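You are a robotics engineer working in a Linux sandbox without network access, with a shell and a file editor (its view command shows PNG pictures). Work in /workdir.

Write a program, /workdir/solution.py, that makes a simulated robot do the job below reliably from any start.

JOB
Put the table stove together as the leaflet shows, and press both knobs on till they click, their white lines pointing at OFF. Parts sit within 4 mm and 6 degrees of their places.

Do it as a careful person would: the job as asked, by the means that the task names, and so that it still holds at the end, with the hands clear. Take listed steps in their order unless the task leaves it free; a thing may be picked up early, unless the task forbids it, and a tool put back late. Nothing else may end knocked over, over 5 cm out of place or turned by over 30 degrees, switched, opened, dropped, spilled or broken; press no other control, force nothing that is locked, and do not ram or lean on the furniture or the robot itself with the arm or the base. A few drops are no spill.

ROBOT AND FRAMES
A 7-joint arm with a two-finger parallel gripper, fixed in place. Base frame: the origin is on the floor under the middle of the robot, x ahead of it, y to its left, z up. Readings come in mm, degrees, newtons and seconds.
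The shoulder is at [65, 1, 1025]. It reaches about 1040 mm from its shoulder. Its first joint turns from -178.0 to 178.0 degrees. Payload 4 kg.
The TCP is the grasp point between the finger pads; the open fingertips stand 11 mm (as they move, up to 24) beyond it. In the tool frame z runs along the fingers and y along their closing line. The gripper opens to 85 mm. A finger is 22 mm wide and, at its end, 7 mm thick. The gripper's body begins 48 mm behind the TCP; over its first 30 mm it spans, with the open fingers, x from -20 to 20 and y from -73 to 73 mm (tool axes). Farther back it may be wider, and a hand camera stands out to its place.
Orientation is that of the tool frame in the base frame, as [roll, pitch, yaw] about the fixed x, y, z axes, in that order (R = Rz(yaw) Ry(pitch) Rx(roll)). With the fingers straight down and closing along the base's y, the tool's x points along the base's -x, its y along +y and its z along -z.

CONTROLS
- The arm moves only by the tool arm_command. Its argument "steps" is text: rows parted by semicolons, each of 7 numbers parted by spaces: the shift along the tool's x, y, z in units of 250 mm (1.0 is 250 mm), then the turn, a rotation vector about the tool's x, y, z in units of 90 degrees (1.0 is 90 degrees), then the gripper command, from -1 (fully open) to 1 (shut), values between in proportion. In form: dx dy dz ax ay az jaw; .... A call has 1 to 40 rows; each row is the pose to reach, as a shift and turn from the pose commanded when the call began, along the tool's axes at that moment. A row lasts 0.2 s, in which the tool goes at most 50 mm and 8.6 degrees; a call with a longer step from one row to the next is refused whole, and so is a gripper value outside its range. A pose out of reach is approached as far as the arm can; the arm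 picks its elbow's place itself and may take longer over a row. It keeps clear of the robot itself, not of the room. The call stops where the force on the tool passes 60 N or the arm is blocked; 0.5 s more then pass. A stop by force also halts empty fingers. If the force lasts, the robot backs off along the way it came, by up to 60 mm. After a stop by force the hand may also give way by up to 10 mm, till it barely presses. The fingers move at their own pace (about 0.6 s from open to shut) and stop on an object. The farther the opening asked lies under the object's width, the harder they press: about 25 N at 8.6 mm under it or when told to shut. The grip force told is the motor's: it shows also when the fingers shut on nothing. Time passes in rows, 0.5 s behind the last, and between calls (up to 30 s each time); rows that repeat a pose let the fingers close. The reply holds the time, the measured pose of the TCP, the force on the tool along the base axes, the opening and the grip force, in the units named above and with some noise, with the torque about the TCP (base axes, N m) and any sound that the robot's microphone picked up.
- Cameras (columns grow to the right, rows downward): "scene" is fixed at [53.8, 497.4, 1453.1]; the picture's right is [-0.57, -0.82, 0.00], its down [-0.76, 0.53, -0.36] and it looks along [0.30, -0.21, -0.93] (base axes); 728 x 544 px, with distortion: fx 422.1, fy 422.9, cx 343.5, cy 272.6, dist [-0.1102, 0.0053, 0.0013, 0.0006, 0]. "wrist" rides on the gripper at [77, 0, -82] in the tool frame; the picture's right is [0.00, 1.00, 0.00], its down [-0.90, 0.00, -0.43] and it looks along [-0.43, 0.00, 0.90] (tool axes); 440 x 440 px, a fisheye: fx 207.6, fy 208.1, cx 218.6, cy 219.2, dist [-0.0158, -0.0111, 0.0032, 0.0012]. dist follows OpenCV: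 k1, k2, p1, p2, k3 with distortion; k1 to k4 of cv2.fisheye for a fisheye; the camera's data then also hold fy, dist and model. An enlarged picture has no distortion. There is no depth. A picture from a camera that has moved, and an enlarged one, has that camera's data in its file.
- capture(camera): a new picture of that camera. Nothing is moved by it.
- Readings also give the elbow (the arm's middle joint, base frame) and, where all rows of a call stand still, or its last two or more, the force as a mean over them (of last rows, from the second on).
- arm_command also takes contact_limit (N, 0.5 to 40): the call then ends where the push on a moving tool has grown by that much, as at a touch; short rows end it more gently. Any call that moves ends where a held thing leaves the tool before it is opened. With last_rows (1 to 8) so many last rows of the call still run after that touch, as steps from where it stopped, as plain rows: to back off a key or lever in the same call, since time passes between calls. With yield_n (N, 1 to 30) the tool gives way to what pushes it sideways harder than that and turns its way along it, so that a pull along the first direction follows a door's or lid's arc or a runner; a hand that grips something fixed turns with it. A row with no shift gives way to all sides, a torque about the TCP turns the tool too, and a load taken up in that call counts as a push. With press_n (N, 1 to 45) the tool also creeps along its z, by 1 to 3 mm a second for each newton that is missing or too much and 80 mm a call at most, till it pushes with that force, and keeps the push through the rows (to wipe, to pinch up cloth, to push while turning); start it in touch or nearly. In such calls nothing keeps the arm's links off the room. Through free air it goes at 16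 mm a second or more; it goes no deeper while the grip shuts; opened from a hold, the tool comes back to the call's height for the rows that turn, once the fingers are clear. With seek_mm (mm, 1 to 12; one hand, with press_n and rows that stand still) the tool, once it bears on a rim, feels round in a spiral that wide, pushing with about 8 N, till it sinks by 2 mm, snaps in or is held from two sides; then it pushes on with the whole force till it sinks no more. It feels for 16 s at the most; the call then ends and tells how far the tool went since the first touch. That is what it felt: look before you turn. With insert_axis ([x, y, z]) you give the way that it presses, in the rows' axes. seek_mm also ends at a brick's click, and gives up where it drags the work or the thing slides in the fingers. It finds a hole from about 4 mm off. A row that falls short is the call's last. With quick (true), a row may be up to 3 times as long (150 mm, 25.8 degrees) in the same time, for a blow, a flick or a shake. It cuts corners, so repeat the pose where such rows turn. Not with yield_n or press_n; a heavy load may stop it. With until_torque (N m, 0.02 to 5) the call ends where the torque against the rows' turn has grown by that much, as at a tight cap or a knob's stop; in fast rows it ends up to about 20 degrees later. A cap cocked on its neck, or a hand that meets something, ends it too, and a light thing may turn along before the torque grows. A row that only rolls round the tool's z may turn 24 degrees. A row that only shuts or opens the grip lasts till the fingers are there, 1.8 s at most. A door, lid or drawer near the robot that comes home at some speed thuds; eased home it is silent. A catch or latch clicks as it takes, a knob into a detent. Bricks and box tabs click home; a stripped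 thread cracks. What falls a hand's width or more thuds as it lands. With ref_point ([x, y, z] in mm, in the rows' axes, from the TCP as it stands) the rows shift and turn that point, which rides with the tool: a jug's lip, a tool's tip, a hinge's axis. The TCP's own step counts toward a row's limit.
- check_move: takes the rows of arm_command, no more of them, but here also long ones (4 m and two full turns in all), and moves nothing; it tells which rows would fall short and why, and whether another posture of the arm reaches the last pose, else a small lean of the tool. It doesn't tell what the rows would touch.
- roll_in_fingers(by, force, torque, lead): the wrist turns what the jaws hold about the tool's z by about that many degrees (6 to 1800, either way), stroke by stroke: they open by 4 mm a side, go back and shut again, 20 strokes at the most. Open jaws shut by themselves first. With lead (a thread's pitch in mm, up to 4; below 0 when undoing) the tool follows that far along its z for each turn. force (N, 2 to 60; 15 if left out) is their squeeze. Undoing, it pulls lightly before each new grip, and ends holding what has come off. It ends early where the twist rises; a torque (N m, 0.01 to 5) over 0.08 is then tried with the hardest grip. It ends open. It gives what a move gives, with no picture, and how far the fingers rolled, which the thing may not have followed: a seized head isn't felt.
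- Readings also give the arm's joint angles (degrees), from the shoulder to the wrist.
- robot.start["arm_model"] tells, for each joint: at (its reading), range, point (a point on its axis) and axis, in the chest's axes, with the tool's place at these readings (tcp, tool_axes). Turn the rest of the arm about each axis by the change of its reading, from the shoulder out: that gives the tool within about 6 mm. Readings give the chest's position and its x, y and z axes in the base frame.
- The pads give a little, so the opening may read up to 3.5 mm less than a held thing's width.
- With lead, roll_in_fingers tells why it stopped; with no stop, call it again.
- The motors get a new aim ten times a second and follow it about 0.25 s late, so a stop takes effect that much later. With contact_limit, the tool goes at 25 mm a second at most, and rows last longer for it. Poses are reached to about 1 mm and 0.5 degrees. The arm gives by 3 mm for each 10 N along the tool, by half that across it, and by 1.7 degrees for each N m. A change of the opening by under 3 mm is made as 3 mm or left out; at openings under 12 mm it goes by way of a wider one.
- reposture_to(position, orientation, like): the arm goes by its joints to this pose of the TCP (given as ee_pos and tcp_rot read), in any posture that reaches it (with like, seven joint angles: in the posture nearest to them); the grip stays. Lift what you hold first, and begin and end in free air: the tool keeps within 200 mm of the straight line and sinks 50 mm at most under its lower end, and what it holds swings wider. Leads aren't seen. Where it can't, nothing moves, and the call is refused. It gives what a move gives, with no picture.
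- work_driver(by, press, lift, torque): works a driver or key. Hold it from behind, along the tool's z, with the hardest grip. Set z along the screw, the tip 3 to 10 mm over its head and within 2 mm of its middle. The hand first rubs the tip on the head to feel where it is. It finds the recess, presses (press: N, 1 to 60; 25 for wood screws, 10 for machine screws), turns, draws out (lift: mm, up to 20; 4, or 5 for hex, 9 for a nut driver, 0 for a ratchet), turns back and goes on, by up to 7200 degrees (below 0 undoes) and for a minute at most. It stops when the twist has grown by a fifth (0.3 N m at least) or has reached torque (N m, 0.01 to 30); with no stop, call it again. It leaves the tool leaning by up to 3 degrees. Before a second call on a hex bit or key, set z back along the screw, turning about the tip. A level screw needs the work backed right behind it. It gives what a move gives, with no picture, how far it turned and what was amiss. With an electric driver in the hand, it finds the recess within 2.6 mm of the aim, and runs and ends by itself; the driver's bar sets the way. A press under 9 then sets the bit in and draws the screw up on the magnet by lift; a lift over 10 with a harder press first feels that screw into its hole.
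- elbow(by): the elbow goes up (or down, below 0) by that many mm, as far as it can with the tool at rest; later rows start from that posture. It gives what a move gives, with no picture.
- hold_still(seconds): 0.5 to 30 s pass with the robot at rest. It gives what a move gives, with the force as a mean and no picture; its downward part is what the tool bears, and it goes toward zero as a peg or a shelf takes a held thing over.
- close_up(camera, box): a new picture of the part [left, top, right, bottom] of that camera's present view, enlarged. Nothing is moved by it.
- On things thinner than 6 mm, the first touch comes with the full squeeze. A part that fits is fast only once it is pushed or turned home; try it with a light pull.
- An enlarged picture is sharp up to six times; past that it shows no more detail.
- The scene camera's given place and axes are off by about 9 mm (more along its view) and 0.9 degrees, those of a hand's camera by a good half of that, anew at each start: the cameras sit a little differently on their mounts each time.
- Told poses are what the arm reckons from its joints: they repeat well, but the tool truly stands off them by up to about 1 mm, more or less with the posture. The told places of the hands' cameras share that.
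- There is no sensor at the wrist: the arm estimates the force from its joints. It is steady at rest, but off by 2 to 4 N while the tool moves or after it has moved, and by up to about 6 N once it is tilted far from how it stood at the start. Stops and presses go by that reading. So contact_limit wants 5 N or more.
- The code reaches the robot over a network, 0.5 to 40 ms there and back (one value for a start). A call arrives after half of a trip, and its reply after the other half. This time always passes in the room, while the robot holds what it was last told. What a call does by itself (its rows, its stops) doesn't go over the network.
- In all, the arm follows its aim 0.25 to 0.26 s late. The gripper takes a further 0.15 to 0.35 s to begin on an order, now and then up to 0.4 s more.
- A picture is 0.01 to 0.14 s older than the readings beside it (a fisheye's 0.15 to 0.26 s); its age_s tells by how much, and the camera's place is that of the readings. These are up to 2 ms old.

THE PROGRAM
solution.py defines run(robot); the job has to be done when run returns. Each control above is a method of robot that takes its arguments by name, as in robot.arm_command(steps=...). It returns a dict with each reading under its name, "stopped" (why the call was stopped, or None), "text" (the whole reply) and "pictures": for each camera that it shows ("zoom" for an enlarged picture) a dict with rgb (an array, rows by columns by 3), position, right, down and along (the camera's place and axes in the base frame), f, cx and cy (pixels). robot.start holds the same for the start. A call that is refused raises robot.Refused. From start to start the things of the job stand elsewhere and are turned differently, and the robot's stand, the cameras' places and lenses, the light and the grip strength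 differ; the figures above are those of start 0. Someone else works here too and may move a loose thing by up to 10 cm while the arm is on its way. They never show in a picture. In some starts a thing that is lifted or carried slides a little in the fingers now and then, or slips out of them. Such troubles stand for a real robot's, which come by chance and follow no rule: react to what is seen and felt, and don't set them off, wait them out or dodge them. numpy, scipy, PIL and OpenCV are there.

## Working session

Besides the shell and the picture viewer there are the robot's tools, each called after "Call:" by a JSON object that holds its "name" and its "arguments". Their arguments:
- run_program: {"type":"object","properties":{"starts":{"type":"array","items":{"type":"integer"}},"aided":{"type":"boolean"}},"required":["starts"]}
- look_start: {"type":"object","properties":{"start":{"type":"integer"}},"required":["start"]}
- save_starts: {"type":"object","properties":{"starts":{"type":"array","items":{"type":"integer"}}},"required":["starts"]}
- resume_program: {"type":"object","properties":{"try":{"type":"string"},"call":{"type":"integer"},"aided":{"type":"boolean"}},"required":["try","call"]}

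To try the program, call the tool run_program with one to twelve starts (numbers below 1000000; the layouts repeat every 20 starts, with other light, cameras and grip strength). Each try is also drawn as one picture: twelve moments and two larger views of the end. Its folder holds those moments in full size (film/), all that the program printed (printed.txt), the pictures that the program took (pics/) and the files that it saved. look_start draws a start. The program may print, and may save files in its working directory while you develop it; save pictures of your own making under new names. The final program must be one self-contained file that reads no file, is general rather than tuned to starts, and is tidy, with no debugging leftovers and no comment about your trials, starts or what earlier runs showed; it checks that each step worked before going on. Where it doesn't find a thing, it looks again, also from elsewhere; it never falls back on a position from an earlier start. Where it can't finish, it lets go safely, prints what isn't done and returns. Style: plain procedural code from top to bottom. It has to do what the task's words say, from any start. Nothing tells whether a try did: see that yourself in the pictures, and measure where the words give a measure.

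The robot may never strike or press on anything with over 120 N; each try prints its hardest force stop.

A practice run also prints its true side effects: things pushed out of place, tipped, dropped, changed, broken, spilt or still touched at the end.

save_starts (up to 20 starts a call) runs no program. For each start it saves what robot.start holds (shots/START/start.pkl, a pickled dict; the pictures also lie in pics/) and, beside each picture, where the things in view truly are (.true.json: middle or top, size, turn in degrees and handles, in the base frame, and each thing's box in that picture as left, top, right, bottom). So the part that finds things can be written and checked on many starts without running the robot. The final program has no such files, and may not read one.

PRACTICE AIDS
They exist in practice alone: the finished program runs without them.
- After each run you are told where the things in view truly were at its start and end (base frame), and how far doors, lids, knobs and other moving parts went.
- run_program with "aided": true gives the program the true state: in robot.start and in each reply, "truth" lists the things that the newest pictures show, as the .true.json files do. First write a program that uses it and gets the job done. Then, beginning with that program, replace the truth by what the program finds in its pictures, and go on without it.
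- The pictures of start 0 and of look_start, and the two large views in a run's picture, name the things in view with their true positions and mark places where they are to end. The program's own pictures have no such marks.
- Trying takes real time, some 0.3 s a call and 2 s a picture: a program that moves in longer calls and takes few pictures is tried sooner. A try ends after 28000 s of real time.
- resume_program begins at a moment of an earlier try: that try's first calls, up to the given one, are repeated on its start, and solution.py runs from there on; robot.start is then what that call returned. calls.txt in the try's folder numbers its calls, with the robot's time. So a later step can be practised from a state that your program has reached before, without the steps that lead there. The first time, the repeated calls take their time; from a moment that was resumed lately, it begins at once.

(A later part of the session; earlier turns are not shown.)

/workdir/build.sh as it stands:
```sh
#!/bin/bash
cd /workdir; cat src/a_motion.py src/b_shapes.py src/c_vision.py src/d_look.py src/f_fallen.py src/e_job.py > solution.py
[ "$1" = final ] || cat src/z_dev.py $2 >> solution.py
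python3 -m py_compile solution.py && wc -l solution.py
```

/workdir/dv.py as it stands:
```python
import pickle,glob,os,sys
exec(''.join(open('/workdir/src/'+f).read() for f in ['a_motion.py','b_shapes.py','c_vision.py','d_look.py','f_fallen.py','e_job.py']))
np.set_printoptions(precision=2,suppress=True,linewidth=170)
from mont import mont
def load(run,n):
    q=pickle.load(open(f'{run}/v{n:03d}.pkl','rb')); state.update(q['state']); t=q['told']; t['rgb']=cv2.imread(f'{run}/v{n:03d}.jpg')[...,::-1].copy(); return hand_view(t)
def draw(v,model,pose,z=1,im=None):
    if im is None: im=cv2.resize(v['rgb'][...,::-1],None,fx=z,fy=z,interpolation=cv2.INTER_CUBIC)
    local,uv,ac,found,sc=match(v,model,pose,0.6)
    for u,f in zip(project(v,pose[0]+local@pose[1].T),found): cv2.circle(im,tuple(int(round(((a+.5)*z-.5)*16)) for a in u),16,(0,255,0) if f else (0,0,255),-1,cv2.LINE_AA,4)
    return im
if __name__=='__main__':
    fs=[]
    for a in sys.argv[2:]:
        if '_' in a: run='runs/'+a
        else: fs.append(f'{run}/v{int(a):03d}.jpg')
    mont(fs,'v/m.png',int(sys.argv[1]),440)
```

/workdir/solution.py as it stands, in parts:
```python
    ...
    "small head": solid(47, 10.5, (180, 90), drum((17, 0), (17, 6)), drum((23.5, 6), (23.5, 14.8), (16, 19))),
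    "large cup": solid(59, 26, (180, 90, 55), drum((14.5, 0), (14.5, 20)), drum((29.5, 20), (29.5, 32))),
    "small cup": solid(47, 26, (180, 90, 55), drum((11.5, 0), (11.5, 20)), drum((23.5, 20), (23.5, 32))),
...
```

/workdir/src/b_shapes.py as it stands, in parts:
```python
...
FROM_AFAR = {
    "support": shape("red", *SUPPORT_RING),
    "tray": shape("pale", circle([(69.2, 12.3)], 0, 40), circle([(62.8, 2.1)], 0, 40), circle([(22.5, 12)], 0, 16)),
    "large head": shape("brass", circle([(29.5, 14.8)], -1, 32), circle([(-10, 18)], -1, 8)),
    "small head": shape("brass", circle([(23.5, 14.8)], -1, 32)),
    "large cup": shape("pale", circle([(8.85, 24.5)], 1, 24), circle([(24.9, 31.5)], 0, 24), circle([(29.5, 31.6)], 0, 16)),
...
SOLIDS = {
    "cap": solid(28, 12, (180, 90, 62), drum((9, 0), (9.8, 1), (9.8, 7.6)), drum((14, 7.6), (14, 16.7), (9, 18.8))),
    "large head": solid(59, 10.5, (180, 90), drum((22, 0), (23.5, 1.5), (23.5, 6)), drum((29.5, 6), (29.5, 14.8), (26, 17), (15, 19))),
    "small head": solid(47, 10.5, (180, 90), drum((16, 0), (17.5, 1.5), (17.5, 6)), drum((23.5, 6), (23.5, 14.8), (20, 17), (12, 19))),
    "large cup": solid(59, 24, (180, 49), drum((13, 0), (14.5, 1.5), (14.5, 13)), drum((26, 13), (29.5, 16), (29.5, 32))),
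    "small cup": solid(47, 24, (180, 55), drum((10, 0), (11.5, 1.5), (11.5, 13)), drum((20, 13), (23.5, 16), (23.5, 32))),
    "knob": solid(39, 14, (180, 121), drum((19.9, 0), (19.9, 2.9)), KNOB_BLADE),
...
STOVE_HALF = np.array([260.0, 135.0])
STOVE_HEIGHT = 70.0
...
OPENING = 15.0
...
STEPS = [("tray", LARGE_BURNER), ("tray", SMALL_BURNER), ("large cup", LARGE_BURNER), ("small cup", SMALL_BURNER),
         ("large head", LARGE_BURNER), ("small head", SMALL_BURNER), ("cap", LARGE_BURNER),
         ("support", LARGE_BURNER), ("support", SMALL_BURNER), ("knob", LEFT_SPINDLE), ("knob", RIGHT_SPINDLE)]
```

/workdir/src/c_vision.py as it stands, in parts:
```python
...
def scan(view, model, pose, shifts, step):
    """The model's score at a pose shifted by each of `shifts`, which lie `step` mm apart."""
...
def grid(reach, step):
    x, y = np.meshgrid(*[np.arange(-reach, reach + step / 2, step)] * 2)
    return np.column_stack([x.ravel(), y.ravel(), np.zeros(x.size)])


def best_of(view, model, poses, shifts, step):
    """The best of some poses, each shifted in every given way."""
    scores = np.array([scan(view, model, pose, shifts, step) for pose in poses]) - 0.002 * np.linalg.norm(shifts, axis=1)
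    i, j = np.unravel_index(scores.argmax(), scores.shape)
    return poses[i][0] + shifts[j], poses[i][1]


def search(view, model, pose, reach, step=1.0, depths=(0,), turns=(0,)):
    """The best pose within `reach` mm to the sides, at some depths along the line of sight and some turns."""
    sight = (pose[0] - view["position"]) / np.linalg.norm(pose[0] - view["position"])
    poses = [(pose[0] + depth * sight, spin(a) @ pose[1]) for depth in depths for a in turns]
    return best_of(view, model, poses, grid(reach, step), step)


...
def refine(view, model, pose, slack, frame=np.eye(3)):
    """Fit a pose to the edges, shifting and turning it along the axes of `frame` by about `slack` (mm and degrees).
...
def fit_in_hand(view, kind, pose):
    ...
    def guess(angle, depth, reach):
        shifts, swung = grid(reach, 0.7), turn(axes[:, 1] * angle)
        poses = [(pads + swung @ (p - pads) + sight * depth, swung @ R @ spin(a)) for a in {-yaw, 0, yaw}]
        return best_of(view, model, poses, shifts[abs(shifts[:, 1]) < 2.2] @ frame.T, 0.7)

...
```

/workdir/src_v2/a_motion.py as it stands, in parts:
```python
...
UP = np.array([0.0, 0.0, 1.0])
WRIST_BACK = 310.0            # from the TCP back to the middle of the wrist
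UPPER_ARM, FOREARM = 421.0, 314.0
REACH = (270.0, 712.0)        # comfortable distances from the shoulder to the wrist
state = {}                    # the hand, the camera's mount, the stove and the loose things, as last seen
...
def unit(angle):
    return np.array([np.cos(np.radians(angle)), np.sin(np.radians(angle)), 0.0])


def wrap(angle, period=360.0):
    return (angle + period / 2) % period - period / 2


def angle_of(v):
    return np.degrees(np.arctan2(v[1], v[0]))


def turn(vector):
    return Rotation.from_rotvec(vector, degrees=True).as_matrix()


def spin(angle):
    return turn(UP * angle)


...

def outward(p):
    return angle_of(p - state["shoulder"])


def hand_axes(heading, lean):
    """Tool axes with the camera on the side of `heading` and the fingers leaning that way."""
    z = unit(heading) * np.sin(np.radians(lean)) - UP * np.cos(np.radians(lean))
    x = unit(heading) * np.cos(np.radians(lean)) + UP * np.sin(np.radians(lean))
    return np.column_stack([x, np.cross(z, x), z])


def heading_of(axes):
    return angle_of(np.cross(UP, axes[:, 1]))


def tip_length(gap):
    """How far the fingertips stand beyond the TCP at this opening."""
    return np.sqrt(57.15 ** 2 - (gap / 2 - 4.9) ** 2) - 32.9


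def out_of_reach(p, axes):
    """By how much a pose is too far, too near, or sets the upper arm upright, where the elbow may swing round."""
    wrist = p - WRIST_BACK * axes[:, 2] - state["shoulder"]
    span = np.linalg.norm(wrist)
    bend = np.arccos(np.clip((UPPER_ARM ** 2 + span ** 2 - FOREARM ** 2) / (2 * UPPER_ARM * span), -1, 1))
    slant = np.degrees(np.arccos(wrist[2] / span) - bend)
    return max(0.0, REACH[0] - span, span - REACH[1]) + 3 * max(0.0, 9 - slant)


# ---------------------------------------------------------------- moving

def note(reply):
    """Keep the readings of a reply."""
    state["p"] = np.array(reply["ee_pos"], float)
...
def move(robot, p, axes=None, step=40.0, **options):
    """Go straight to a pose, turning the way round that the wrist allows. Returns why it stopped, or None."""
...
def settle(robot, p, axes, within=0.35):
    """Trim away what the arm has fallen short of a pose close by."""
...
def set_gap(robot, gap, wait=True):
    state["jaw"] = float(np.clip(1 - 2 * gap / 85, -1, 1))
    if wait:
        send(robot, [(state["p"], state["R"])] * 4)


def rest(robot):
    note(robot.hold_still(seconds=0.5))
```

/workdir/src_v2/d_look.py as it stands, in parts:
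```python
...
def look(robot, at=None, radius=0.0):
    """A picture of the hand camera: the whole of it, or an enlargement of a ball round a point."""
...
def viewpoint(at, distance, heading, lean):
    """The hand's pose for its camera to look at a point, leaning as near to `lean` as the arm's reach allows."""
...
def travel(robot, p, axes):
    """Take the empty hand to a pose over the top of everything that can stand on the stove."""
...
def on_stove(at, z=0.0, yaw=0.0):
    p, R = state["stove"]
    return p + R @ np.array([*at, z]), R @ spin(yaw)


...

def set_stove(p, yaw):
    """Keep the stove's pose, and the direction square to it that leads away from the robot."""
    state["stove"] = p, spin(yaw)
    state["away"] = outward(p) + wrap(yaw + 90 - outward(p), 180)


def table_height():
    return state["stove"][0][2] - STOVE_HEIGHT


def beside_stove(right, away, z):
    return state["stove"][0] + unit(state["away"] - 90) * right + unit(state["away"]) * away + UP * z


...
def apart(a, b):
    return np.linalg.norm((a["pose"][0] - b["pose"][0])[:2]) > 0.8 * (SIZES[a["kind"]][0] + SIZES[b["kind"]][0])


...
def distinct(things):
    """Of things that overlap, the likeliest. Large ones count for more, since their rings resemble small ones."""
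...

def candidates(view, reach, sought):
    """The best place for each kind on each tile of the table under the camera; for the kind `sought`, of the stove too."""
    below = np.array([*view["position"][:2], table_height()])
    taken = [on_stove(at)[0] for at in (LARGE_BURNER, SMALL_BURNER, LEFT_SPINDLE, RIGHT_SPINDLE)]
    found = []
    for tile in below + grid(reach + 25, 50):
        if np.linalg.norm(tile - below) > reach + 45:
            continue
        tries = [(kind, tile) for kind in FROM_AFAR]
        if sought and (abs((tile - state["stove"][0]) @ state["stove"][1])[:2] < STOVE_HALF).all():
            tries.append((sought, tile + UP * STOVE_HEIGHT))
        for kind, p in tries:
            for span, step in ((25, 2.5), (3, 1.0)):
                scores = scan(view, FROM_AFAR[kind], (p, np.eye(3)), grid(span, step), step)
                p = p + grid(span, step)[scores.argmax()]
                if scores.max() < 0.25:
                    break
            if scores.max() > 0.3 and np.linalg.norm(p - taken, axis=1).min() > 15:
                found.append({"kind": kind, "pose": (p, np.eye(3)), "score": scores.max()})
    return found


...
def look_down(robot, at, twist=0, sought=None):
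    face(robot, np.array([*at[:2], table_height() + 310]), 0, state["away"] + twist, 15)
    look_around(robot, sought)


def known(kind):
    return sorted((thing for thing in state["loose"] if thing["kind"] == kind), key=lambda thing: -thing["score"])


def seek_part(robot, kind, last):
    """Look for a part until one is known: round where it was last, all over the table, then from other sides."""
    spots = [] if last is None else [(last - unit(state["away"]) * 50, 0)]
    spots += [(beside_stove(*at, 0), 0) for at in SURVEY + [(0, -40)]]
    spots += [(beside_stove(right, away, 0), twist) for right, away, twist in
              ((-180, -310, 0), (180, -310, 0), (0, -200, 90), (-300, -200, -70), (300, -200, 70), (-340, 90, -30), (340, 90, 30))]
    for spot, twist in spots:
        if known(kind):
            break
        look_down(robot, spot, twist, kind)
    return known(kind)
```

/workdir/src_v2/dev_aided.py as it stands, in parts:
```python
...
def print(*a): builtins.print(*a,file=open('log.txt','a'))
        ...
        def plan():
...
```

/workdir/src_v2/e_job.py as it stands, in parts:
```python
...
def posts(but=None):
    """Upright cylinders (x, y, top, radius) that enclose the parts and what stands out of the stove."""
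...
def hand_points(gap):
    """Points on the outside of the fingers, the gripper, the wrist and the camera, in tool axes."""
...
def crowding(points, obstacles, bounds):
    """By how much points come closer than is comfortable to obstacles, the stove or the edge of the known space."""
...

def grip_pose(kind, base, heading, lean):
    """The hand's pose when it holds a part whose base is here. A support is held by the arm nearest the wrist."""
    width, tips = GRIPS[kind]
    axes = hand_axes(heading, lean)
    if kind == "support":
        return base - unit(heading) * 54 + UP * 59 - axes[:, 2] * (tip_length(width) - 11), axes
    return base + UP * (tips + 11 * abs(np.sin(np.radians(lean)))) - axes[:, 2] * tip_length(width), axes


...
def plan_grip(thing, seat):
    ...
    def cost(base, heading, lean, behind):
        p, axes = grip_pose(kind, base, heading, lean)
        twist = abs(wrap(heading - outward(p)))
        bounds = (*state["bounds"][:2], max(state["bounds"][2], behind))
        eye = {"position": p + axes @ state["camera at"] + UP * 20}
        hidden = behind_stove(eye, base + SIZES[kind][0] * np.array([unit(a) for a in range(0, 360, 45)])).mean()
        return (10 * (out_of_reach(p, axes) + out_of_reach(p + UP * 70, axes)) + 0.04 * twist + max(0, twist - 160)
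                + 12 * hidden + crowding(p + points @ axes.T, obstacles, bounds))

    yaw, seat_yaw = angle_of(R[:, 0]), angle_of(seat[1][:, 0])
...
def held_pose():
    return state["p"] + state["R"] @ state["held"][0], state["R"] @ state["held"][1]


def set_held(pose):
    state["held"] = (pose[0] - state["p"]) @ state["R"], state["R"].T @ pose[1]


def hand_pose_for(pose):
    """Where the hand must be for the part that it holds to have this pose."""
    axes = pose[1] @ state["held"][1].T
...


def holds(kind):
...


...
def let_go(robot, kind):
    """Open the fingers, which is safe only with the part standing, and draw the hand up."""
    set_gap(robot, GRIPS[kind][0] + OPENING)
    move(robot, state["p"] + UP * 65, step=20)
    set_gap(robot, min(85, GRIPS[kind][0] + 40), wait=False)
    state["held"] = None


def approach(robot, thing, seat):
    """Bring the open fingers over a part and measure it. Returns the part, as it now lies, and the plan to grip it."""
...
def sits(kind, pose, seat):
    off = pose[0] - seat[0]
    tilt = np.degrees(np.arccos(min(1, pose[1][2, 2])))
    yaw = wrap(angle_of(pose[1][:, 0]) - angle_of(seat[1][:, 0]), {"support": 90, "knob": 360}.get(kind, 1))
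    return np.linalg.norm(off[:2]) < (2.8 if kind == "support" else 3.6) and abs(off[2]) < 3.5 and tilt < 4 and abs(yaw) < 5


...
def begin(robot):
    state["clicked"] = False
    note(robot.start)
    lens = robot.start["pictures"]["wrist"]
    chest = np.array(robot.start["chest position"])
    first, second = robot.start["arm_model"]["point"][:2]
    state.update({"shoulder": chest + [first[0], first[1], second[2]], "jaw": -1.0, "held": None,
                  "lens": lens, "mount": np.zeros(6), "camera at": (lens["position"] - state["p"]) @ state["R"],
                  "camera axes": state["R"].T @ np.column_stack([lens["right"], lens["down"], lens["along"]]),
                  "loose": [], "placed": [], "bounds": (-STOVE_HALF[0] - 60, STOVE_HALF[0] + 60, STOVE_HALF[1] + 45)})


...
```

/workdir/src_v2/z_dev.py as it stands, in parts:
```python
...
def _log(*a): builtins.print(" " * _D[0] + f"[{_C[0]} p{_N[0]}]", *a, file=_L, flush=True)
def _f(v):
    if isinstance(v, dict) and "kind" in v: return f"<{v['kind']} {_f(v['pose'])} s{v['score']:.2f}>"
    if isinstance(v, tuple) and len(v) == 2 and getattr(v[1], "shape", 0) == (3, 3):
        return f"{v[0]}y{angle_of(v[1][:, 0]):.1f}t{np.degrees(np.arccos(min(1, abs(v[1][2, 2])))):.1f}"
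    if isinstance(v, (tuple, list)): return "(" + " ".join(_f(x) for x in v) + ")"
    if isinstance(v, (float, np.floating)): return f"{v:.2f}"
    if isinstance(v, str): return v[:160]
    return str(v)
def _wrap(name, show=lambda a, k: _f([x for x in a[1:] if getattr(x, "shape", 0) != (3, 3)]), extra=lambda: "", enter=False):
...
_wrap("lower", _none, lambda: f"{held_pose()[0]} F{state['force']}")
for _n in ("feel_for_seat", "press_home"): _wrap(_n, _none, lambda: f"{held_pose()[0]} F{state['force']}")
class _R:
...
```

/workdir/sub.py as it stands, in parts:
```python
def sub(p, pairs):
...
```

View /workdir/v/m.png

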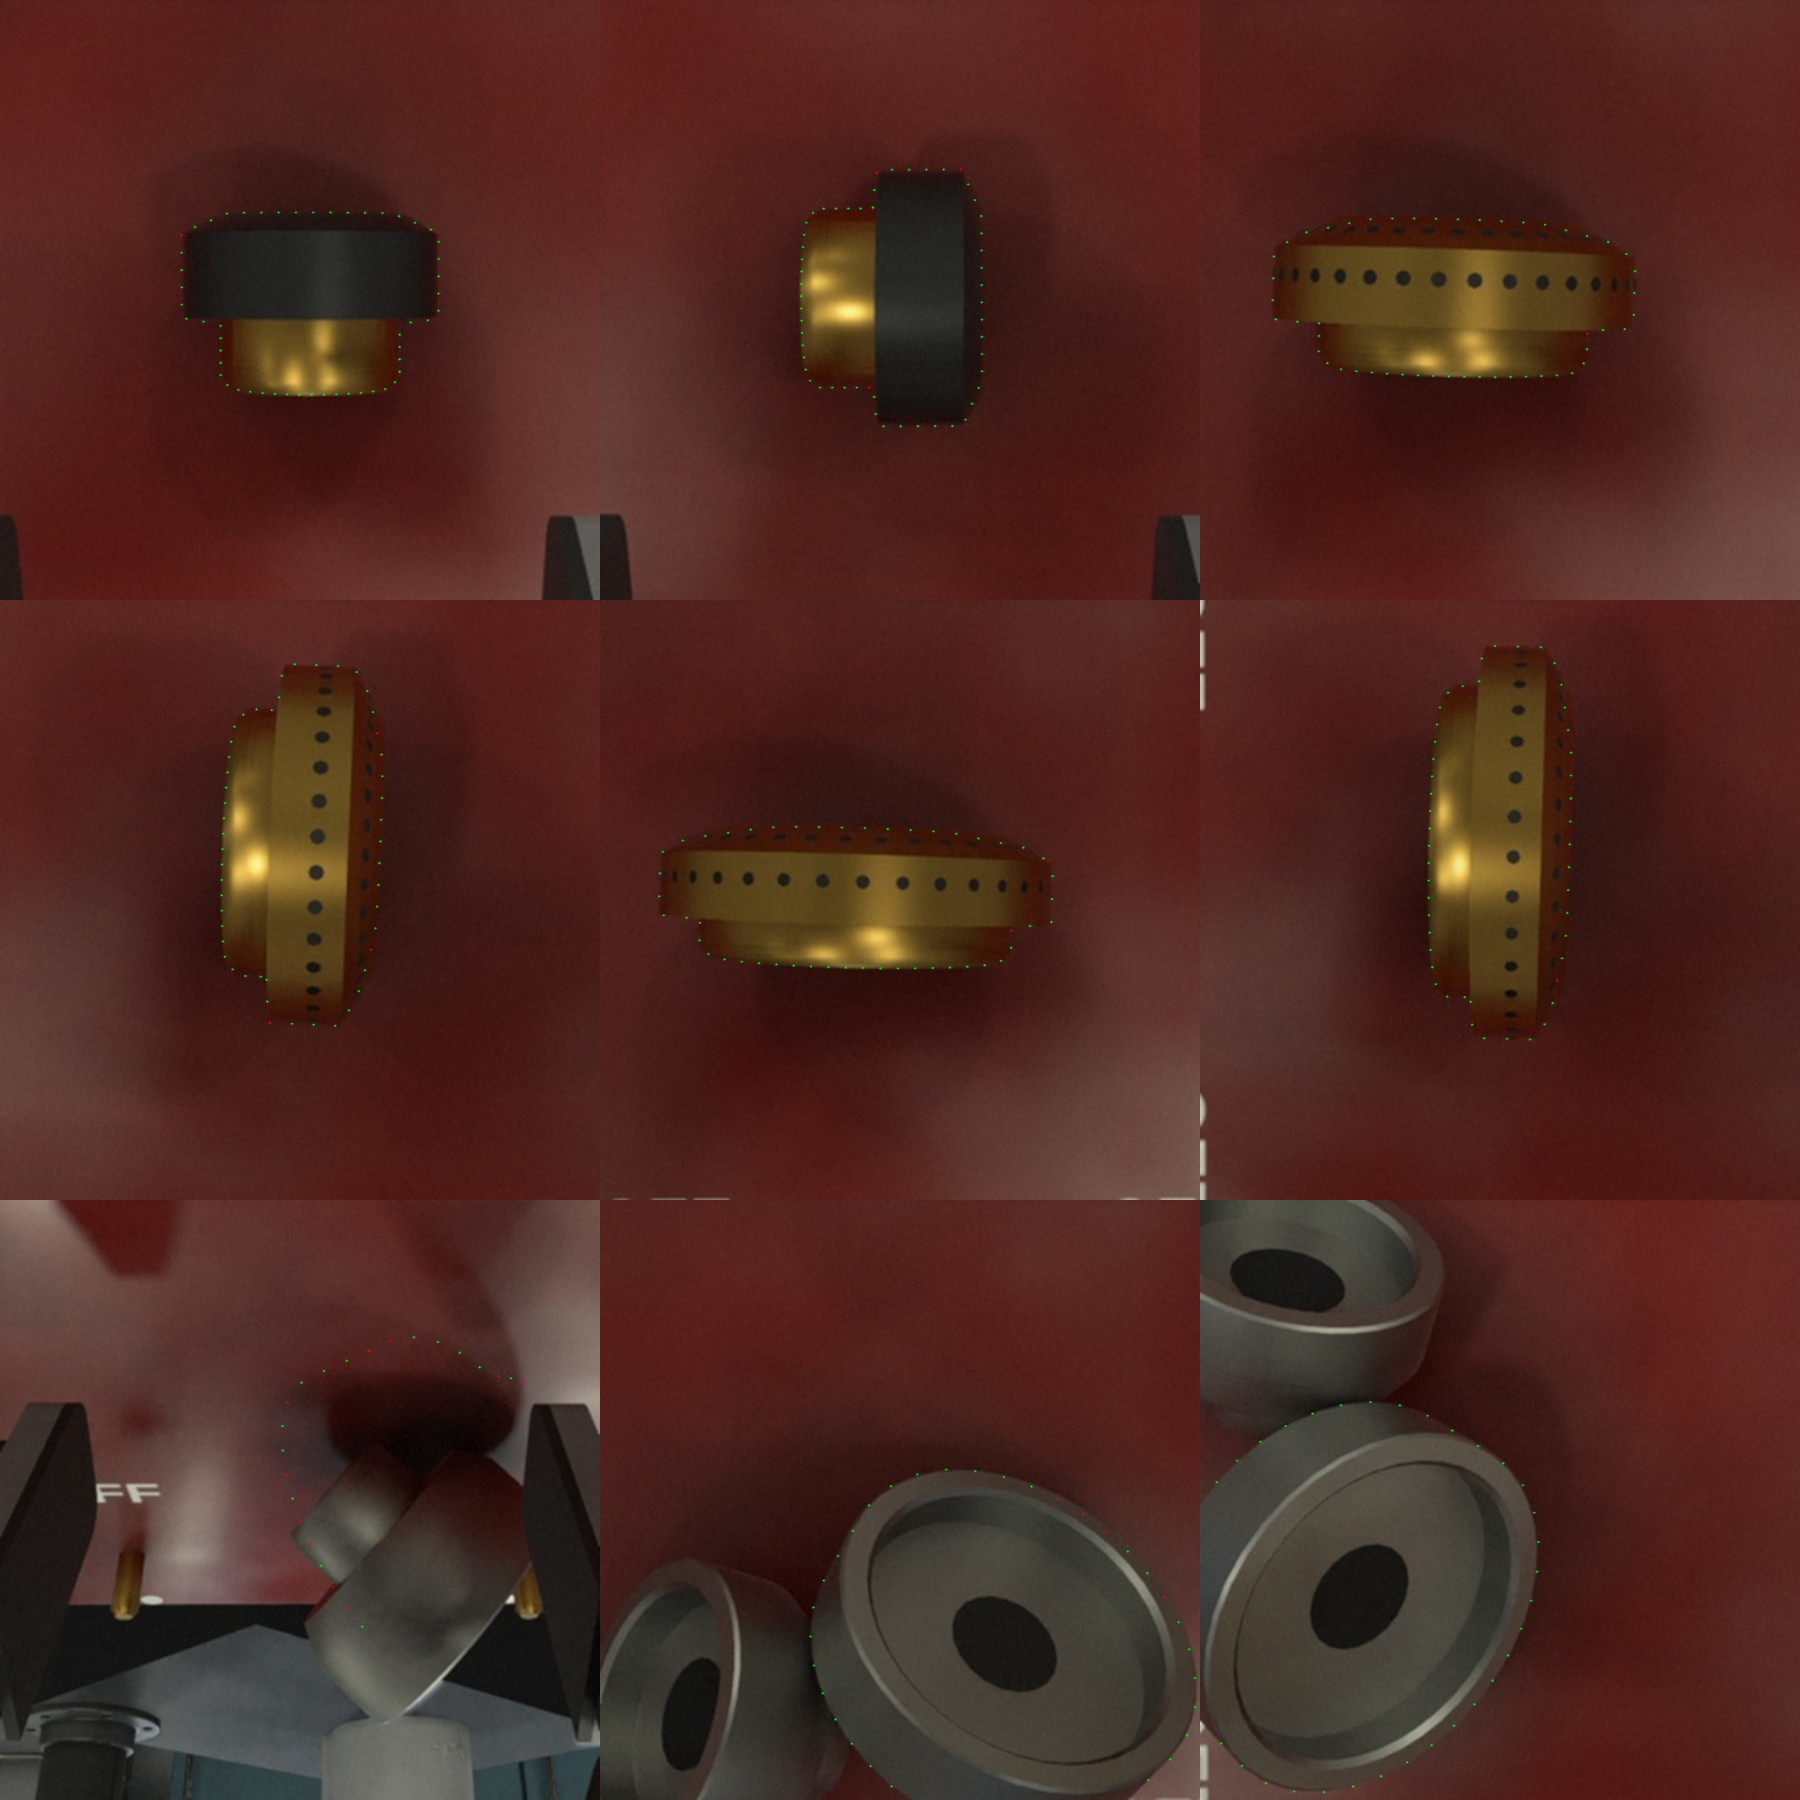

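```bash
cd /workdir && cat > src/f_fallen.py <<'E'


# ---------------------------------------------------------------- standing up a part that has fallen over

def lowest(kind, R):
    """How far a solid with these axes reaches below its middle."""
    return -(np.vstack(SOLIDS[kind]["pieces"]) @ R[2]).min()


def rests(kind, at):
    """The poses in which a fallen part can lie on a point."""
    turned = [spin(yaw) @ turn([0, tilt, 0]) for tilt in SOLIDS[kind]["rests"]
              for yaw in (range(0, 360, 15) if tilt < 180 or kind == "knob" else [0])]
    return [(at + UP * lowest(kind, R), R) for R in turned]


def fit_lying(views, kind, at):
    """The pose of a part that lies near a point, and the least share of its outline found in one of the views."""
    model = SOLIDS[kind]
    p, R = best_of(views, model, rests(kind, at), grid(12, 1.5), 1.5)
    pose = best_of(views, model, [(p, spin(a) @ R) for a in range(-9, 10, 3)], grid(2.1, 0.7), 0.7)
    fits = [refine(view, model, pose, (3, 3, 1, 4, 4, 6)) for view in views]
    return fits[-1][0], min(quality for _, quality in fits)


def find_fallen(robot, kind):
    """The pose of a part that lies fallen over under the camera, made sure of from two sides, or None."""
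    view, model, shifts, guesses = look(robot), SOLIDS[kind], grid(25, 2.5), []
    for tile in tiles(view, 0.7 * (view["position"][2] - table_height())):
        for ground in [tile] + [tile + UP * STOVE_HEIGHT] * over_stove(tile):
            p, R = best_of([view], model, rests(kind, ground), shifts, 2.5)
            p, R = best_of([view], model, [(p, R)], grid(2, 1), 1)
            if not at_a_seat(p):
                score = scan(view, model, (p, R), np.zeros((1, 3)), 1)[0]
                guesses.append({"kind": kind, "pose": (p - UP * lowest(kind, R), R), "score": score})
    places = [guess["pose"][0] for guess in distinct(guesses)[:5]]
    first_views = [look(robot, at + UP * 15, model["width"] / 2 + 22) for at in places]
    for at, first in zip(places, first_views):
        if fit_lying([first], kind, at)[1] > 0.7:
            sides = [viewpoint(at, 200, state["away"] + twist, 20) for twist in (0, -60, 60)]
            travel(robot, *min(sides, key=lambda side: awkwardness(*side, hand_points(85), posts(), 0)))
            pose, quality = fit_lying([first, look(robot, at + UP * 15, model["width"] / 2 + 22)], kind, at)
            if quality > 0.75:
                return pose
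    return None


def grip_lying(kind, pose, heading, lean):
    """The hand's pose to hold a lying part by its middle, or as near to it as the ground allows."""
    axes = hand_axes(heading, lean)
    tips = pose[0] + axes[:, 2] * 7
    tips[2] = max(tips[2], pose[0][2] - lowest(kind, pose[1]) + 2 + 11 * abs(np.sin(np.radians(lean))))
    return tips - axes[:, 2] * tip_length(SOLIDS[kind]["width"]), axes


def plan_turn(kind, pose):
    """A grip on a lying part, and a pose between the burners that it stays in, as near to upright as the hand gets it."""
    model, (p, R) = SOLIDS[kind], pose
    obstacles, points, leans = posts(), hand_points(model["width"] + OPENING), range(-20, 61, 10)
    puts = []
    for lean in leans:
        spots = [beside_stove(0, away, 0) for away in range(-60, 61, 15)]
        grips = [grip_lying(kind, (spot + UP * lowest(kind, R), R), outward(spot), lean) for spot in spots]
        costs = [awkwardness(*grip, points, obstacles, 0) + abs(i - 4) / 2 for i, grip in enumerate(grips)]
        puts.append((min(costs), spots[np.argmin(costs)], grips[np.argmin(costs)][1]))
    plans = []
    for heading in angle_of(R[:, 1]) - 90 + np.arange(0, 360, 15 if R[2, 2] < -0.95 and kind != "knob" else 180):
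        for lean in leans:
            grip = grip_lying(kind, pose, heading, lean)
            take = awkwardness(*grip, points, obstacles, ((p - state["stove"][0]) @ unit(state["away"])) + 60)
            for put, spot, axes in puts:
                turned = axes @ grip[1].T @ R
                tilt = tilt_of(turned)
                if tilt < 0.35 * min(model["rests"]) or min(abs(tilt - rest) for rest in model["rests"]) < 13:
                    plans.append((take + put + tilt, grip, (spot + UP * lowest(kind, turned), turned)))
    return min(plans, key=lambda plan: plan[0])[1:]


def turn_up(robot, kind, pose):
    """Lay a fallen part on the stove, turned towards upright. Returns where it was left."""
    state["loose"] = [thing for thing in state["loose"] if apart(thing, {"kind": kind, "pose": pose})]
    width, ((p, axes), goal) = SOLIDS[kind]["width"], plan_turn(kind, pose)
    set_gap(robot, width + OPENING, wait=False)
    travel(robot, p + UP * (width + 30), axes)
    if not (move(robot, p, axes, step=5, contact_limit=8) or settle(robot, p, axes, 0.6)):
        set_gap(robot, 0)
        set_held(pose)
        z = posts()[:, 2].max() + width / 2 + 25
        if abs(state["gap"] - width) < 4 and not any(
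                move(robot, *hand_pose_for((np.array([*place[:2], z]), R)), step=25) for place, R in (pose, goal)):
            pose = goal
        if abs(state["gap"] - width) < 4:
            move(robot, state["p"] - UP * (held_pose()[0][2] - pose[0][2] + 3), step=4, contact_limit=6)
        pose, state["held"] = held_pose(), None
        set_gap(robot, width + OPENING)
        robot.hold_still(seconds=2)
    move(robot, state["p"] + UP * (width + 30), step=15)
    set_gap(robot, 85, wait=False)
    return pose[0]


def stand_up(robot, kind):
    """If a part lies fallen over under the camera, turn it stroke by stroke until it is seen standing."""
    for _ in range(6):
        pose = None if known(kind) else find_fallen(robot, kind)
        if pose is None:
            break
        look_down(robot, turn_up(robot, kind, pose) - unit(state["away"]) * 50, 0, kind)
E
python3 - <<'E'
from sub import sub
sub('src/a_motion.py',[
('''def outward(p):''','''def tilt_of(axes):
    return np.degrees(np.arccos(np.clip(axes[2, 2], -1, 1)))


def outward(p):'''),
(('def out_of_reach','# ---------------------------------------------------------------- moving'),'''def out_of_reach(p, axes):
    """By how much a pose is too far or too near, bends the wrist too much, or sets the upper arm upright,
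    where the elbow may swing round."""
    wrist = p - WRIST_BACK * axes[:, 2] - state["shoulder"]
    span = np.linalg.norm(wrist)
    bend = np.arccos(np.clip((UPPER_ARM ** 2 + span ** 2 - FOREARM ** 2) / (2 * UPPER_ARM * span), -1, 1))
    slant = np.arccos(wrist[2] / span) - bend
    forearm = wrist - UPPER_ARM * (unit(angle_of(wrist)) * np.sin(slant) + UP * np.cos(slant))
    flex = np.degrees(np.arccos(np.clip(forearm @ axes[:, 2] / np.linalg.norm(forearm), -1, 1)))
    return max(0.0, REACH[0] - span, span - REACH[1]) + 3 * max(0.0, 9 - np.degrees(slant), flex - 114)


''')])
sub('src/c_vision.py',[
('''def best_of(view, model, poses, shifts, step):
    """The best of some poses, each shifted in every given way."""
    scores = np.array([scan(view, model, pose, shifts, step) for pose in poses]) - 0.002 * np.linalg.norm(shifts, axis=1)
''','''def best_of(views, model, poses, shifts, step):
    """The best of some poses, each shifted in every given way."""
    scores = np.mean([[scan(view, model, pose, shifts, step) for pose in poses] for view in views], 0)
    scores -= 0.002 * np.linalg.norm(shifts, axis=1)
'''),
('return best_of(view, model, poses, grid','return best_of([view], model, poses, grid'),
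('return best_of(view, model, poses, shifts[','return best_of([view], model, poses, shifts[')])
sub('src/d_look.py',[
('''def set_stove(p, yaw):''','''def over_stove(p):
    return bool((abs((p - state["stove"][0]) @ state["stove"][1])[:2] < STOVE_HALF).all())


def at_a_seat(p):
    return any(np.linalg.norm((p - on_stove(at)[0])[:2]) < 15 for _, at in STEPS) and p[2] > state["stove"][0][2] - 15


def set_stove(p, yaw):'''),
(('def candidates','        for kind, p in tries'),'''def tiles(view, reach):
    """Points on the table, 50 mm apart, that cover a circle under the camera."""
    below = np.array([*view["position"][:2], table_height()])
    return [below + shift for shift in grid(reach + 25, 50) if np.linalg.norm(shift) <= reach + 45]


def candidates(view, reach, sought):
    """The best place for each kind on each tile of the table under the camera; for the kind `sought`, of the stove too."""
    found = []
    for tile in tiles(view, reach):
        tries = [(kind, tile) for kind in FROM_AFAR]
        if sought and over_stove(tile):
            tries.append((sought, tile + UP * STOVE_HEIGHT))
'''),
('np.linalg.norm(p - taken, axis=1).min() > 15','not at_a_seat(p)'),
('''        look_down(robot, spot, twist, kind)
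''','''        look_down(robot, spot, twist, kind)
        if kind in state["dropped"] and kind in SOLIDS:
            stand_up(robot, kind)
''')])
sub('src/e_job.py',[
('''def grip_pose(kind''','''def awkwardness(p, axes, points, obstacles, behind):
    """What speaks against a pose of the hand that it comes down to from above. It may go `behind` the stove's middle."""
    twist = abs(wrap(heading_of(axes) - outward(p)))
    bounds = (*state["bounds"][:2], max(state["bounds"][2], behind))
    return (10 * (out_of_reach(p, axes) + out_of_reach(p + UP * 70, axes)) + 0.04 * twist + max(0, twist - 160)
            + crowding(p + points @ axes.T, obstacles, bounds))


def grip_pose(kind'''),
('''        twist = abs(wrap(heading - outward(p)))
        bounds = (*state["bounds"][:2], max(state["bounds"][2], behind))
''',''),
('''        return (10 * (out_of_reach(p, axes) + out_of_reach(p + UP * 70, axes)) + 0.04 * twist + max(0, twist - 160)
                + 12 * hidden + crowding(p + points @ axes.T, obstacles, bounds))
''','''        return awkwardness(p, axes, points, obstacles, behind) + 12 * hidden
'''),
('''and draw the hand up."""
''','''and draw the hand up."""
    if not holds(kind):
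        state["dropped"].add(kind)
'''),
('''    tilt = np.degrees(np.arccos(min(1, pose[1][2, 2])))
''',''),
('and tilt < 4 and','and tilt_of(pose[1]) < 4 and'),
('"loose": [], "placed": [],','"loose": [], "placed": [], "dropped": set(),')])
sub('src/b_shapes.py',[('(180, 49)','(180, 90, 50)'),('(180, 55)','(180, 90, 55)')])
sub('src/z_dev.py',[('''for _n in ("feel_for_seat"''','''_wrap("fit_lying", lambda a, k: _f(a[1:3]), lambda: "")
_wrap("find_fallen"); _wrap("turn_up", _none, lambda: str(state["joints"]))
_wrap("plan_turn", _none)
for _n in ("feel_for_seat"'''),('min(1, abs(v[1][2, 2]))','np.clip(v[1][2, 2], -1, 1)')])
E
./build.sh; grep -n "cap" runs/015_start39/log.txt | sed -n '1,200p' | grep -n "STOP\|set_in_place" ; grep -n "STOP" -A6 runs/015_start39/log.txt | tail -12 | cut -c1-200
cat > v/fl2.py <<'E'
import sys,time; args=sys.argv[1:]; sys.argv=['x']; sys.path.insert(0,'/workdir')
from dv import *
def guesses(view,kind):
    model, shifts, guesses = SOLIDS[kind], grid(25, 2.5), []
    for tile in tiles(view, 0.7 * (view["position"][2] - table_height())):
        for ground in [tile] + [tile + UP * STOVE_HEIGHT] * over_stove(tile):
            p, R = best_of([view], model, rests(kind, ground), shifts, 2.5)
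            p, R = best_of([view], model, [(p, R)], grid(2, 1), 1)
            if not at_a_seat(p):
                score = scan(view, model, (p, R), np.zeros((1, 3)), 1)[0]
                guesses.append({"kind": kind, "pose": (p - UP * lowest(kind, R), R), "score": score})
    return distinct(guesses)[:6]
for run,n,kind in [('017_start110',86,'cap'),('017_start110',96,'cap'),('018_start3',65,'cap'),('018_start3',65,'small head'),('018_start3',64,'large head'),('018_start3',65,'large cup'),('018_start3',65,'small cup')]:
    v=load('runs/'+run,n); t=time.time(); g=guesses(v,kind)
    print(run,n,kind,'%.0fs'%(time.time()-t),' '.join(f"{x['pose'][0].round().astype(int).tolist()}t{tilt_of(x['pose'][1]):.0f}:{x['score']:.2f}" for x in g))
E
python3 v/fl2.py
```

```text
1348 solution.py
165:  [371 p123] STOP stopped in row 5: the held thing left the tool; the commanded pose is now the measured one : thud
166-stopped in row 5: the held thing left the tool; the c [280.4 480.8 906.5] [-0.5 -0.9 -1.1] 0.0
167- [371 p123] set_in_place  -> False 
168-  [377 p125] measure (cap [287.6 410.6 739.7]y0.0t0.0 3) -> ([288.1 408.1 733.6]y-0.0t0.4 0.91) 
169-  [378 p126] measure (cap [423.1 673.6 809.7]y0.0t0.0 3) -> ([427.6 676.4 808.1]y0.2t6.8 0.99) 
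170-  [379 p127] measure (cap [323.6 297.6 739.7]y0.0t0.0 3) -> ([320.2 298.5 742. ]y0.7t12.9 0.38) 
171- [379 p127] look_around  -> None cap[428, 676]1.29 cap[288, 408]1.21 support[180, 849]0.73 small cup[550, 380]0.94 support[851, 312]0.68 knob[279, 350]0.73 knob[328, 288]0.66
017_start110 86 cap 9s [211, 420, 740]t180:0.82 [186, 349, 740]t62:0.48 [204, 552, 810]t90:0.48 [238, 294, 740]t90:0.47 [310, 452, 810]t62:0.43 [40, 232, 740]t62:0.39
017_start110 96 cap 8s [211, 420, 740]t180:0.83 [242, 295, 740]t62:0.44 [187, 339, 740]t62:0.43 [371, 336, 810]t62:0.42 [393, 309, 810]t62:0.41 [329, 350, 810]t62:0.41
018_start3 65 cap 8s [330, 315, 740]t62:0.64 [329, 230, 740]t62:0.56 [427, 181, 740]t62:0.51 [240, 354, 740]t62:0.51 [175, 452, 740]t62:0.47 [199, 426, 740]t62:0.46
018_start3 65 small head 5s [188, 428, 740]t90:0.54 [429, 175, 740]t90:0.53 [331, 226, 740]t180:0.52 [238, 364, 740]t180:0.49 [225, 210, 740]t90:0.46 [284, 417, 810]t90:0.44
018_start3 64 large head 4s [188, 425, 740]t90:0.59 [107, 672, 740]t90:0.57 [42, 388, 740]t90:0.53 [82, 427, 740]t90:0.49 [49, 309, 740]t90:0.48 [151, 360, 740]t90:0.39
018_start3 65 large cup 10s [190, 187, 740]t50:0.51 [273, 426, 810]t50:0.42 [316, 222, 740]t90:0.41 [424, 275, 810]t50:0.40 [254, 258, 740]t90:0.38 [236, 362, 740]t50:0.37
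018_start3 65 small cup 10s [331, 227, 740]t180:0.49 [194, 190, 740]t55:0.45 [237, 353, 740]t55:0.43 [268, 434, 810]t55:0.42 [434, 264, 810]t55:0.40 [253, 258, 740]t90:0.37
```

```bash
cd /workdir && sed -n '326,331p' runs/017_start110/calls.txt | cut -c1-150; cat > v/resume.py <<'E'
# dev: go on from a saved state
def begin(robot):
    state.update(pickle.load(open(_PKL, "rb"))["state"]); state.update(held=None, dropped={STEPS[len(state["placed"])][0]})
    r = robot.capture(camera="wrist"); state["lens"] = r["pictures"]["wrist"]; rest(robot); set_gap(robot, 85)
def assemble(robot):
    n = len(state["placed"])
    seek_part(robot, STEPS[n][0], np.array(_LAST))
    for i, (kind, at) in list(enumerate(STEPS))[n:n + 1]:
        if not fit_part(robot, kind, at, 1): break
        state["placed"].append((kind, at))
E
(echo '_PKL="/workdir/runs/017_start110/v085.pkl"; _LAST=[170.,407,740]'; cat v/resume.py) > v/r1.py; ./build.sh dev v/r1.py
cat > v/tip2.py <<'E'
# dev: lay parts on their sides or upside down before their turn
_rng = np.random.default_rng(); _pt = plan_turn; _fp = fit_part
def _planner(target, spot=None):
    def plan(kind, pose):
        R = pose[1]; obstacles, points = posts(), hand_points(SOLIDS[kind]["width"] + OPENING); plans = []; puts = []
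        for lean in range(-20, 61, 10):
            spots = [beside_stove(0, a, 0) for a in range(-60, 61, 15)] if spot is None else [spot]
            hs = [0] if spot is None else _rng.uniform(-120, 120, 2)
            gs = [(s, grip_lying(kind, (s + UP * 20, np.eye(3)), outward(s) + h, lean)) for s in spots for h in hs]
            puts.append(min(((awkwardness(*g, points, obstacles, 0), s, g[1]) for s, g in gs), key=lambda x: x[0]))
        for h in angle_of(R[:, 1]) - 90 + np.arange(0, 360, 15 if abs(R[2, 2]) > 0.95 and kind != "knob" else 180):
            for lean in range(-20, 61, 10):
                g = grip_lying(kind, pose, h, lean); t = awkwardness(*g, points, obstacles, 0)
                for c, s, axes in puts:
                    Q = axes @ g[1].T @ R; plans.append((t + c + 5 * abs(tilt_of(Q) - target), g, (s + UP * lowest(kind, Q), Q)))
        return min(plans, key=lambda p: p[0])[1:]
    return plan
def fit_part(robot, kind, at, count):
    global plan_turn
    if kind in _TIP and count == 1:
        for _ in range(2):
            thing, plan = approach(robot, seek_part(robot, kind, None)[0], on_stove((0, 0)))
            if thing: break
        src = np.array([*thing["pose"][0][:2], table_height()]); R = spin(angle_of(thing["pose"][1][:, 0]) + 90)
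        pose = (src + UP * lowest(kind, R), R); flip = _rng.random() < 0.6
        for target, spot in [(90, None)] + [(180, None)] * (flip or kind == "knob") + [(None, src)] * (_rng.random() < 0.8):
            if kind == "knob" and target == 90: target = 100
            plan_turn = _planner(tilt_of(pose[1]) if target is None else target, spot)
            last = turn_up(robot, kind, pose); plan_turn = _pt
            look_down(robot, last - unit(state["away"]) * 50, 0, kind)
            pose = None if known(kind) else find_fallen(robot, kind)
            ts = [(t["name"], t["centre"], t["tilt"]) for t in robot.capture(camera="wrist").get("truth", []) if t["tilt"] > 5]
            _log("TIPPED", kind, target, _f(pose), ts)
            if pose is None or (kind == "knob" and not flip and target == 100 and tilt_of(pose[1]) > 100): break
        state["dropped"].add(kind); seek_part(robot, kind, last)
    return _fp(robot, kind, at, count)
_TIP = globals().get("_TIP", set(SOLIDS))
E
```

```text
326 368.0 s hold_still
327 368.0 s close_up
328 369.6 s arm_command
329 371.4 s arm_command
330 372.7 s arm_command
331 374.5 s arm_command
1359 solution.py
```

Call:
{"name": "resume_program", "arguments": {"try": "017_start110", "call": 328}}

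```text
start 110: the program ran to its end; ended at 466 s after 74 calls; force stops 0; side effects: none; picture: runs/019_start110/film.png
truly, at the start (base frame, mm): table stove middle [378.0, 494.0, 782.0], turned -41.0 degrees; drip tray middle [-85.0, 709.0, 746.0], turned 116.0 degrees; large burner cup middle [17.0, 522.0, 756.0], turned 154.0 degrees; large burner head middle [93.0, 448.0, 749.0], turned -55.0 degrees; pan support middle [147.0, 836.0, 772.0], turned -51.0 degrees; drip tray middle [535.0, 114.0, 746.0], turned -52.0 degrees; small burner cup middle [379.0, 139.0, 756.0], turned -95.0 degrees; small burner head middle [344.0, 235.0, 749.0], turned 13.0 degrees; pan support middle [682.0, 218.0, 772.0], turned -47.0 degrees; simmer cap middle [169.0, 408.0, 749.0], turned -150.0 degrees; stove knob middle [189.0, 339.0, 753.0], turned -35.0 degrees; stove knob middle [249.0, 291.0, 753.0], turned 148.0 degrees
truly, at the end (base frame, mm): table stove middle [378.0, 494.0, 782.0], turned -41.0 degrees; drip tray middle [288.0, 613.0, 816.0], turned 106.0 degrees; large burner cup middle [287.0, 613.0, 828.0], turned 129.0 degrees; large burner head middle [287.0, 613.0, 847.0], turned -65.0 degrees; pan support middle [147.0, 836.0, 772.0], turned -51.0 degrees; drip tray middle [492.0, 437.0, 816.0], turned -29.0 degrees; small burner cup middle [492.0, 436.0, 828.0], turned -69.0 degrees; small burner head middle [492.0, 436.0, 847.0], turned 36.0 degrees; pan support middle [682.0, 218.0, 772.0], turned -47.0 degrees; simmer cap middle [287.0, 613.0, 858.0], turned 100.0 degrees; stove knob middle [189.0, 339.0, 753.0], turned -35.0 degrees; stove knob middle [249.0, 291.0, 753.0], turned 148.0 degrees; stove leaflet middle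 [568.0, 785.0, 873.0], turned -45.0 degrees
Not done: support, support, knob, knob
```

```bash
cd /workdir && cut -c1-230 runs/019_start110/log.txt; ./build.sh dev v/tip2.py
```

```text
 [8 p2] measure (cap [209.4 419.4 740.3]y0.0t0.0 3) -> ([209.5 417.8 740.3]y0.0t0.0 0.00) 
 [9 p3] measure (cap [245.4 296.9 740.3]y0.0t0.0 3) -> ([244.6 297.6 740.3]y0.0t0.0 0.00) 
 [10 p4] measure (cap [188.4 338.9 740.3]y0.0t0.0 3) -> ([191.  336.  740.3]y0.0t0.0 0.53) 
[10 p4] look_around  -> None support[148, 835]0.69 support[681, 216]0.66 knob[190, 340]0.79 knob[250, 292]0.71
 [16 p10] fit_lying (cap [211.3 420.4 740.3]) -> ([211. 419. 747.]y-171.5t178.0 0.90) 
 [20 p11] fit_lying (cap [211.3 420.4 740.3]) -> ([210.9 418.5 746.6]y-171.5t179.2 0.90) 
[20 p11] find_fallen (cap) -> [210.9 418.5 746.6]y-171.5t179.2 
 [20 p11] plan_turn  -> ([206.5 415.  767.5]y-141.5t160.0 [370.9 500.9 824.9]y-16.3t99.2) 
[34 p11] turn_up  -> [371.1 501.1 824.7] [23.6, 51.0, -49.3, 133.0, -21.6, -59.5, 43.4]
 [39 p13] measure (cap [360.  477.7 810.3]y0.0t0.0 3) -> ([359.5 476.4 810.3]y0.0t0.0 0.92) 
 [40 p14] measure (cap [279.  641.7 810.3]y0.0t0.0 3) -> ([278.6 643.  810.3]y0.0t0.0 0.00) 
 [41 p15] measure (cap [475.5 442.7 810.3]y0.0t0.0 3) -> ([478.3 442.7 810.3]y0.0t0.0 0.27) 
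[41 p15] look_around  -> None cap[360, 476]1.22 support[148, 835]0.69 support[681, 216]0.66 knob[190, 340]0.79 knob[250, 292]0.71
[41 p15] > fit_part (cap (-135.00 29.70) 1)
 [41 p15] plan_grip  -> (64.35 0 69.56) 
 [45 p16] look_around  -> None support[148, 835]0.69 support[681, 216]0.66 knob[190, 340]0.79 knob[250, 292]0.71
 [46 p17] measure (cap [359.5 476.4 810.3]y0.0t0.0 12) -> ([359.4 475.8 809.4]y0.0t0.4 0.97) 
 [46 p17] plan_grip  -> (64.35 0 69.56) 
  [50 p18] measure (cap [359.4 475.8 809.4]y0.0t0.4 4) -> ([359.3 475.9 809.7]y-0.0t0.4 1.00) 
  [59 p19] check_hold  -> True [-0.2  0.6 32.5] tilt [-0.4  0.1  0. ] q 1.00 gap 27.8
 [59 p19] take  -> True 
  [63 p20] check_hold  -> True [-0.2  0.8 32.5] tilt [ 0.1  0.3 -0. ] q 1.00 gap 27.8
  [64 p21] measure (large head [287.8 611.4 838.3]y-40.6t0.0 6) -> ([288.  612.1 838.3]y-40.0t0.0 0.99) 
  [70 p21] lower  -> -0.37 [288.3 611.6 848.9] F[-1.1  0.3  1.9]
 [70 p21] set_in_place  -> True 
  [74 p22] measure (cap [287.8 611.4 849.3]y-40.6t0.0 8) -> ([288.1 611.9 848.4]y-34.6t0.2 0.95) 
 [74 p22] inspect  -> <cap [288.1 611.9 848.4]y-34.6t0.2 s0.95> 
[74 p22] fit_part  -> True 
[74 p22] END 466.4 cpu 11
1385 solution.py
```

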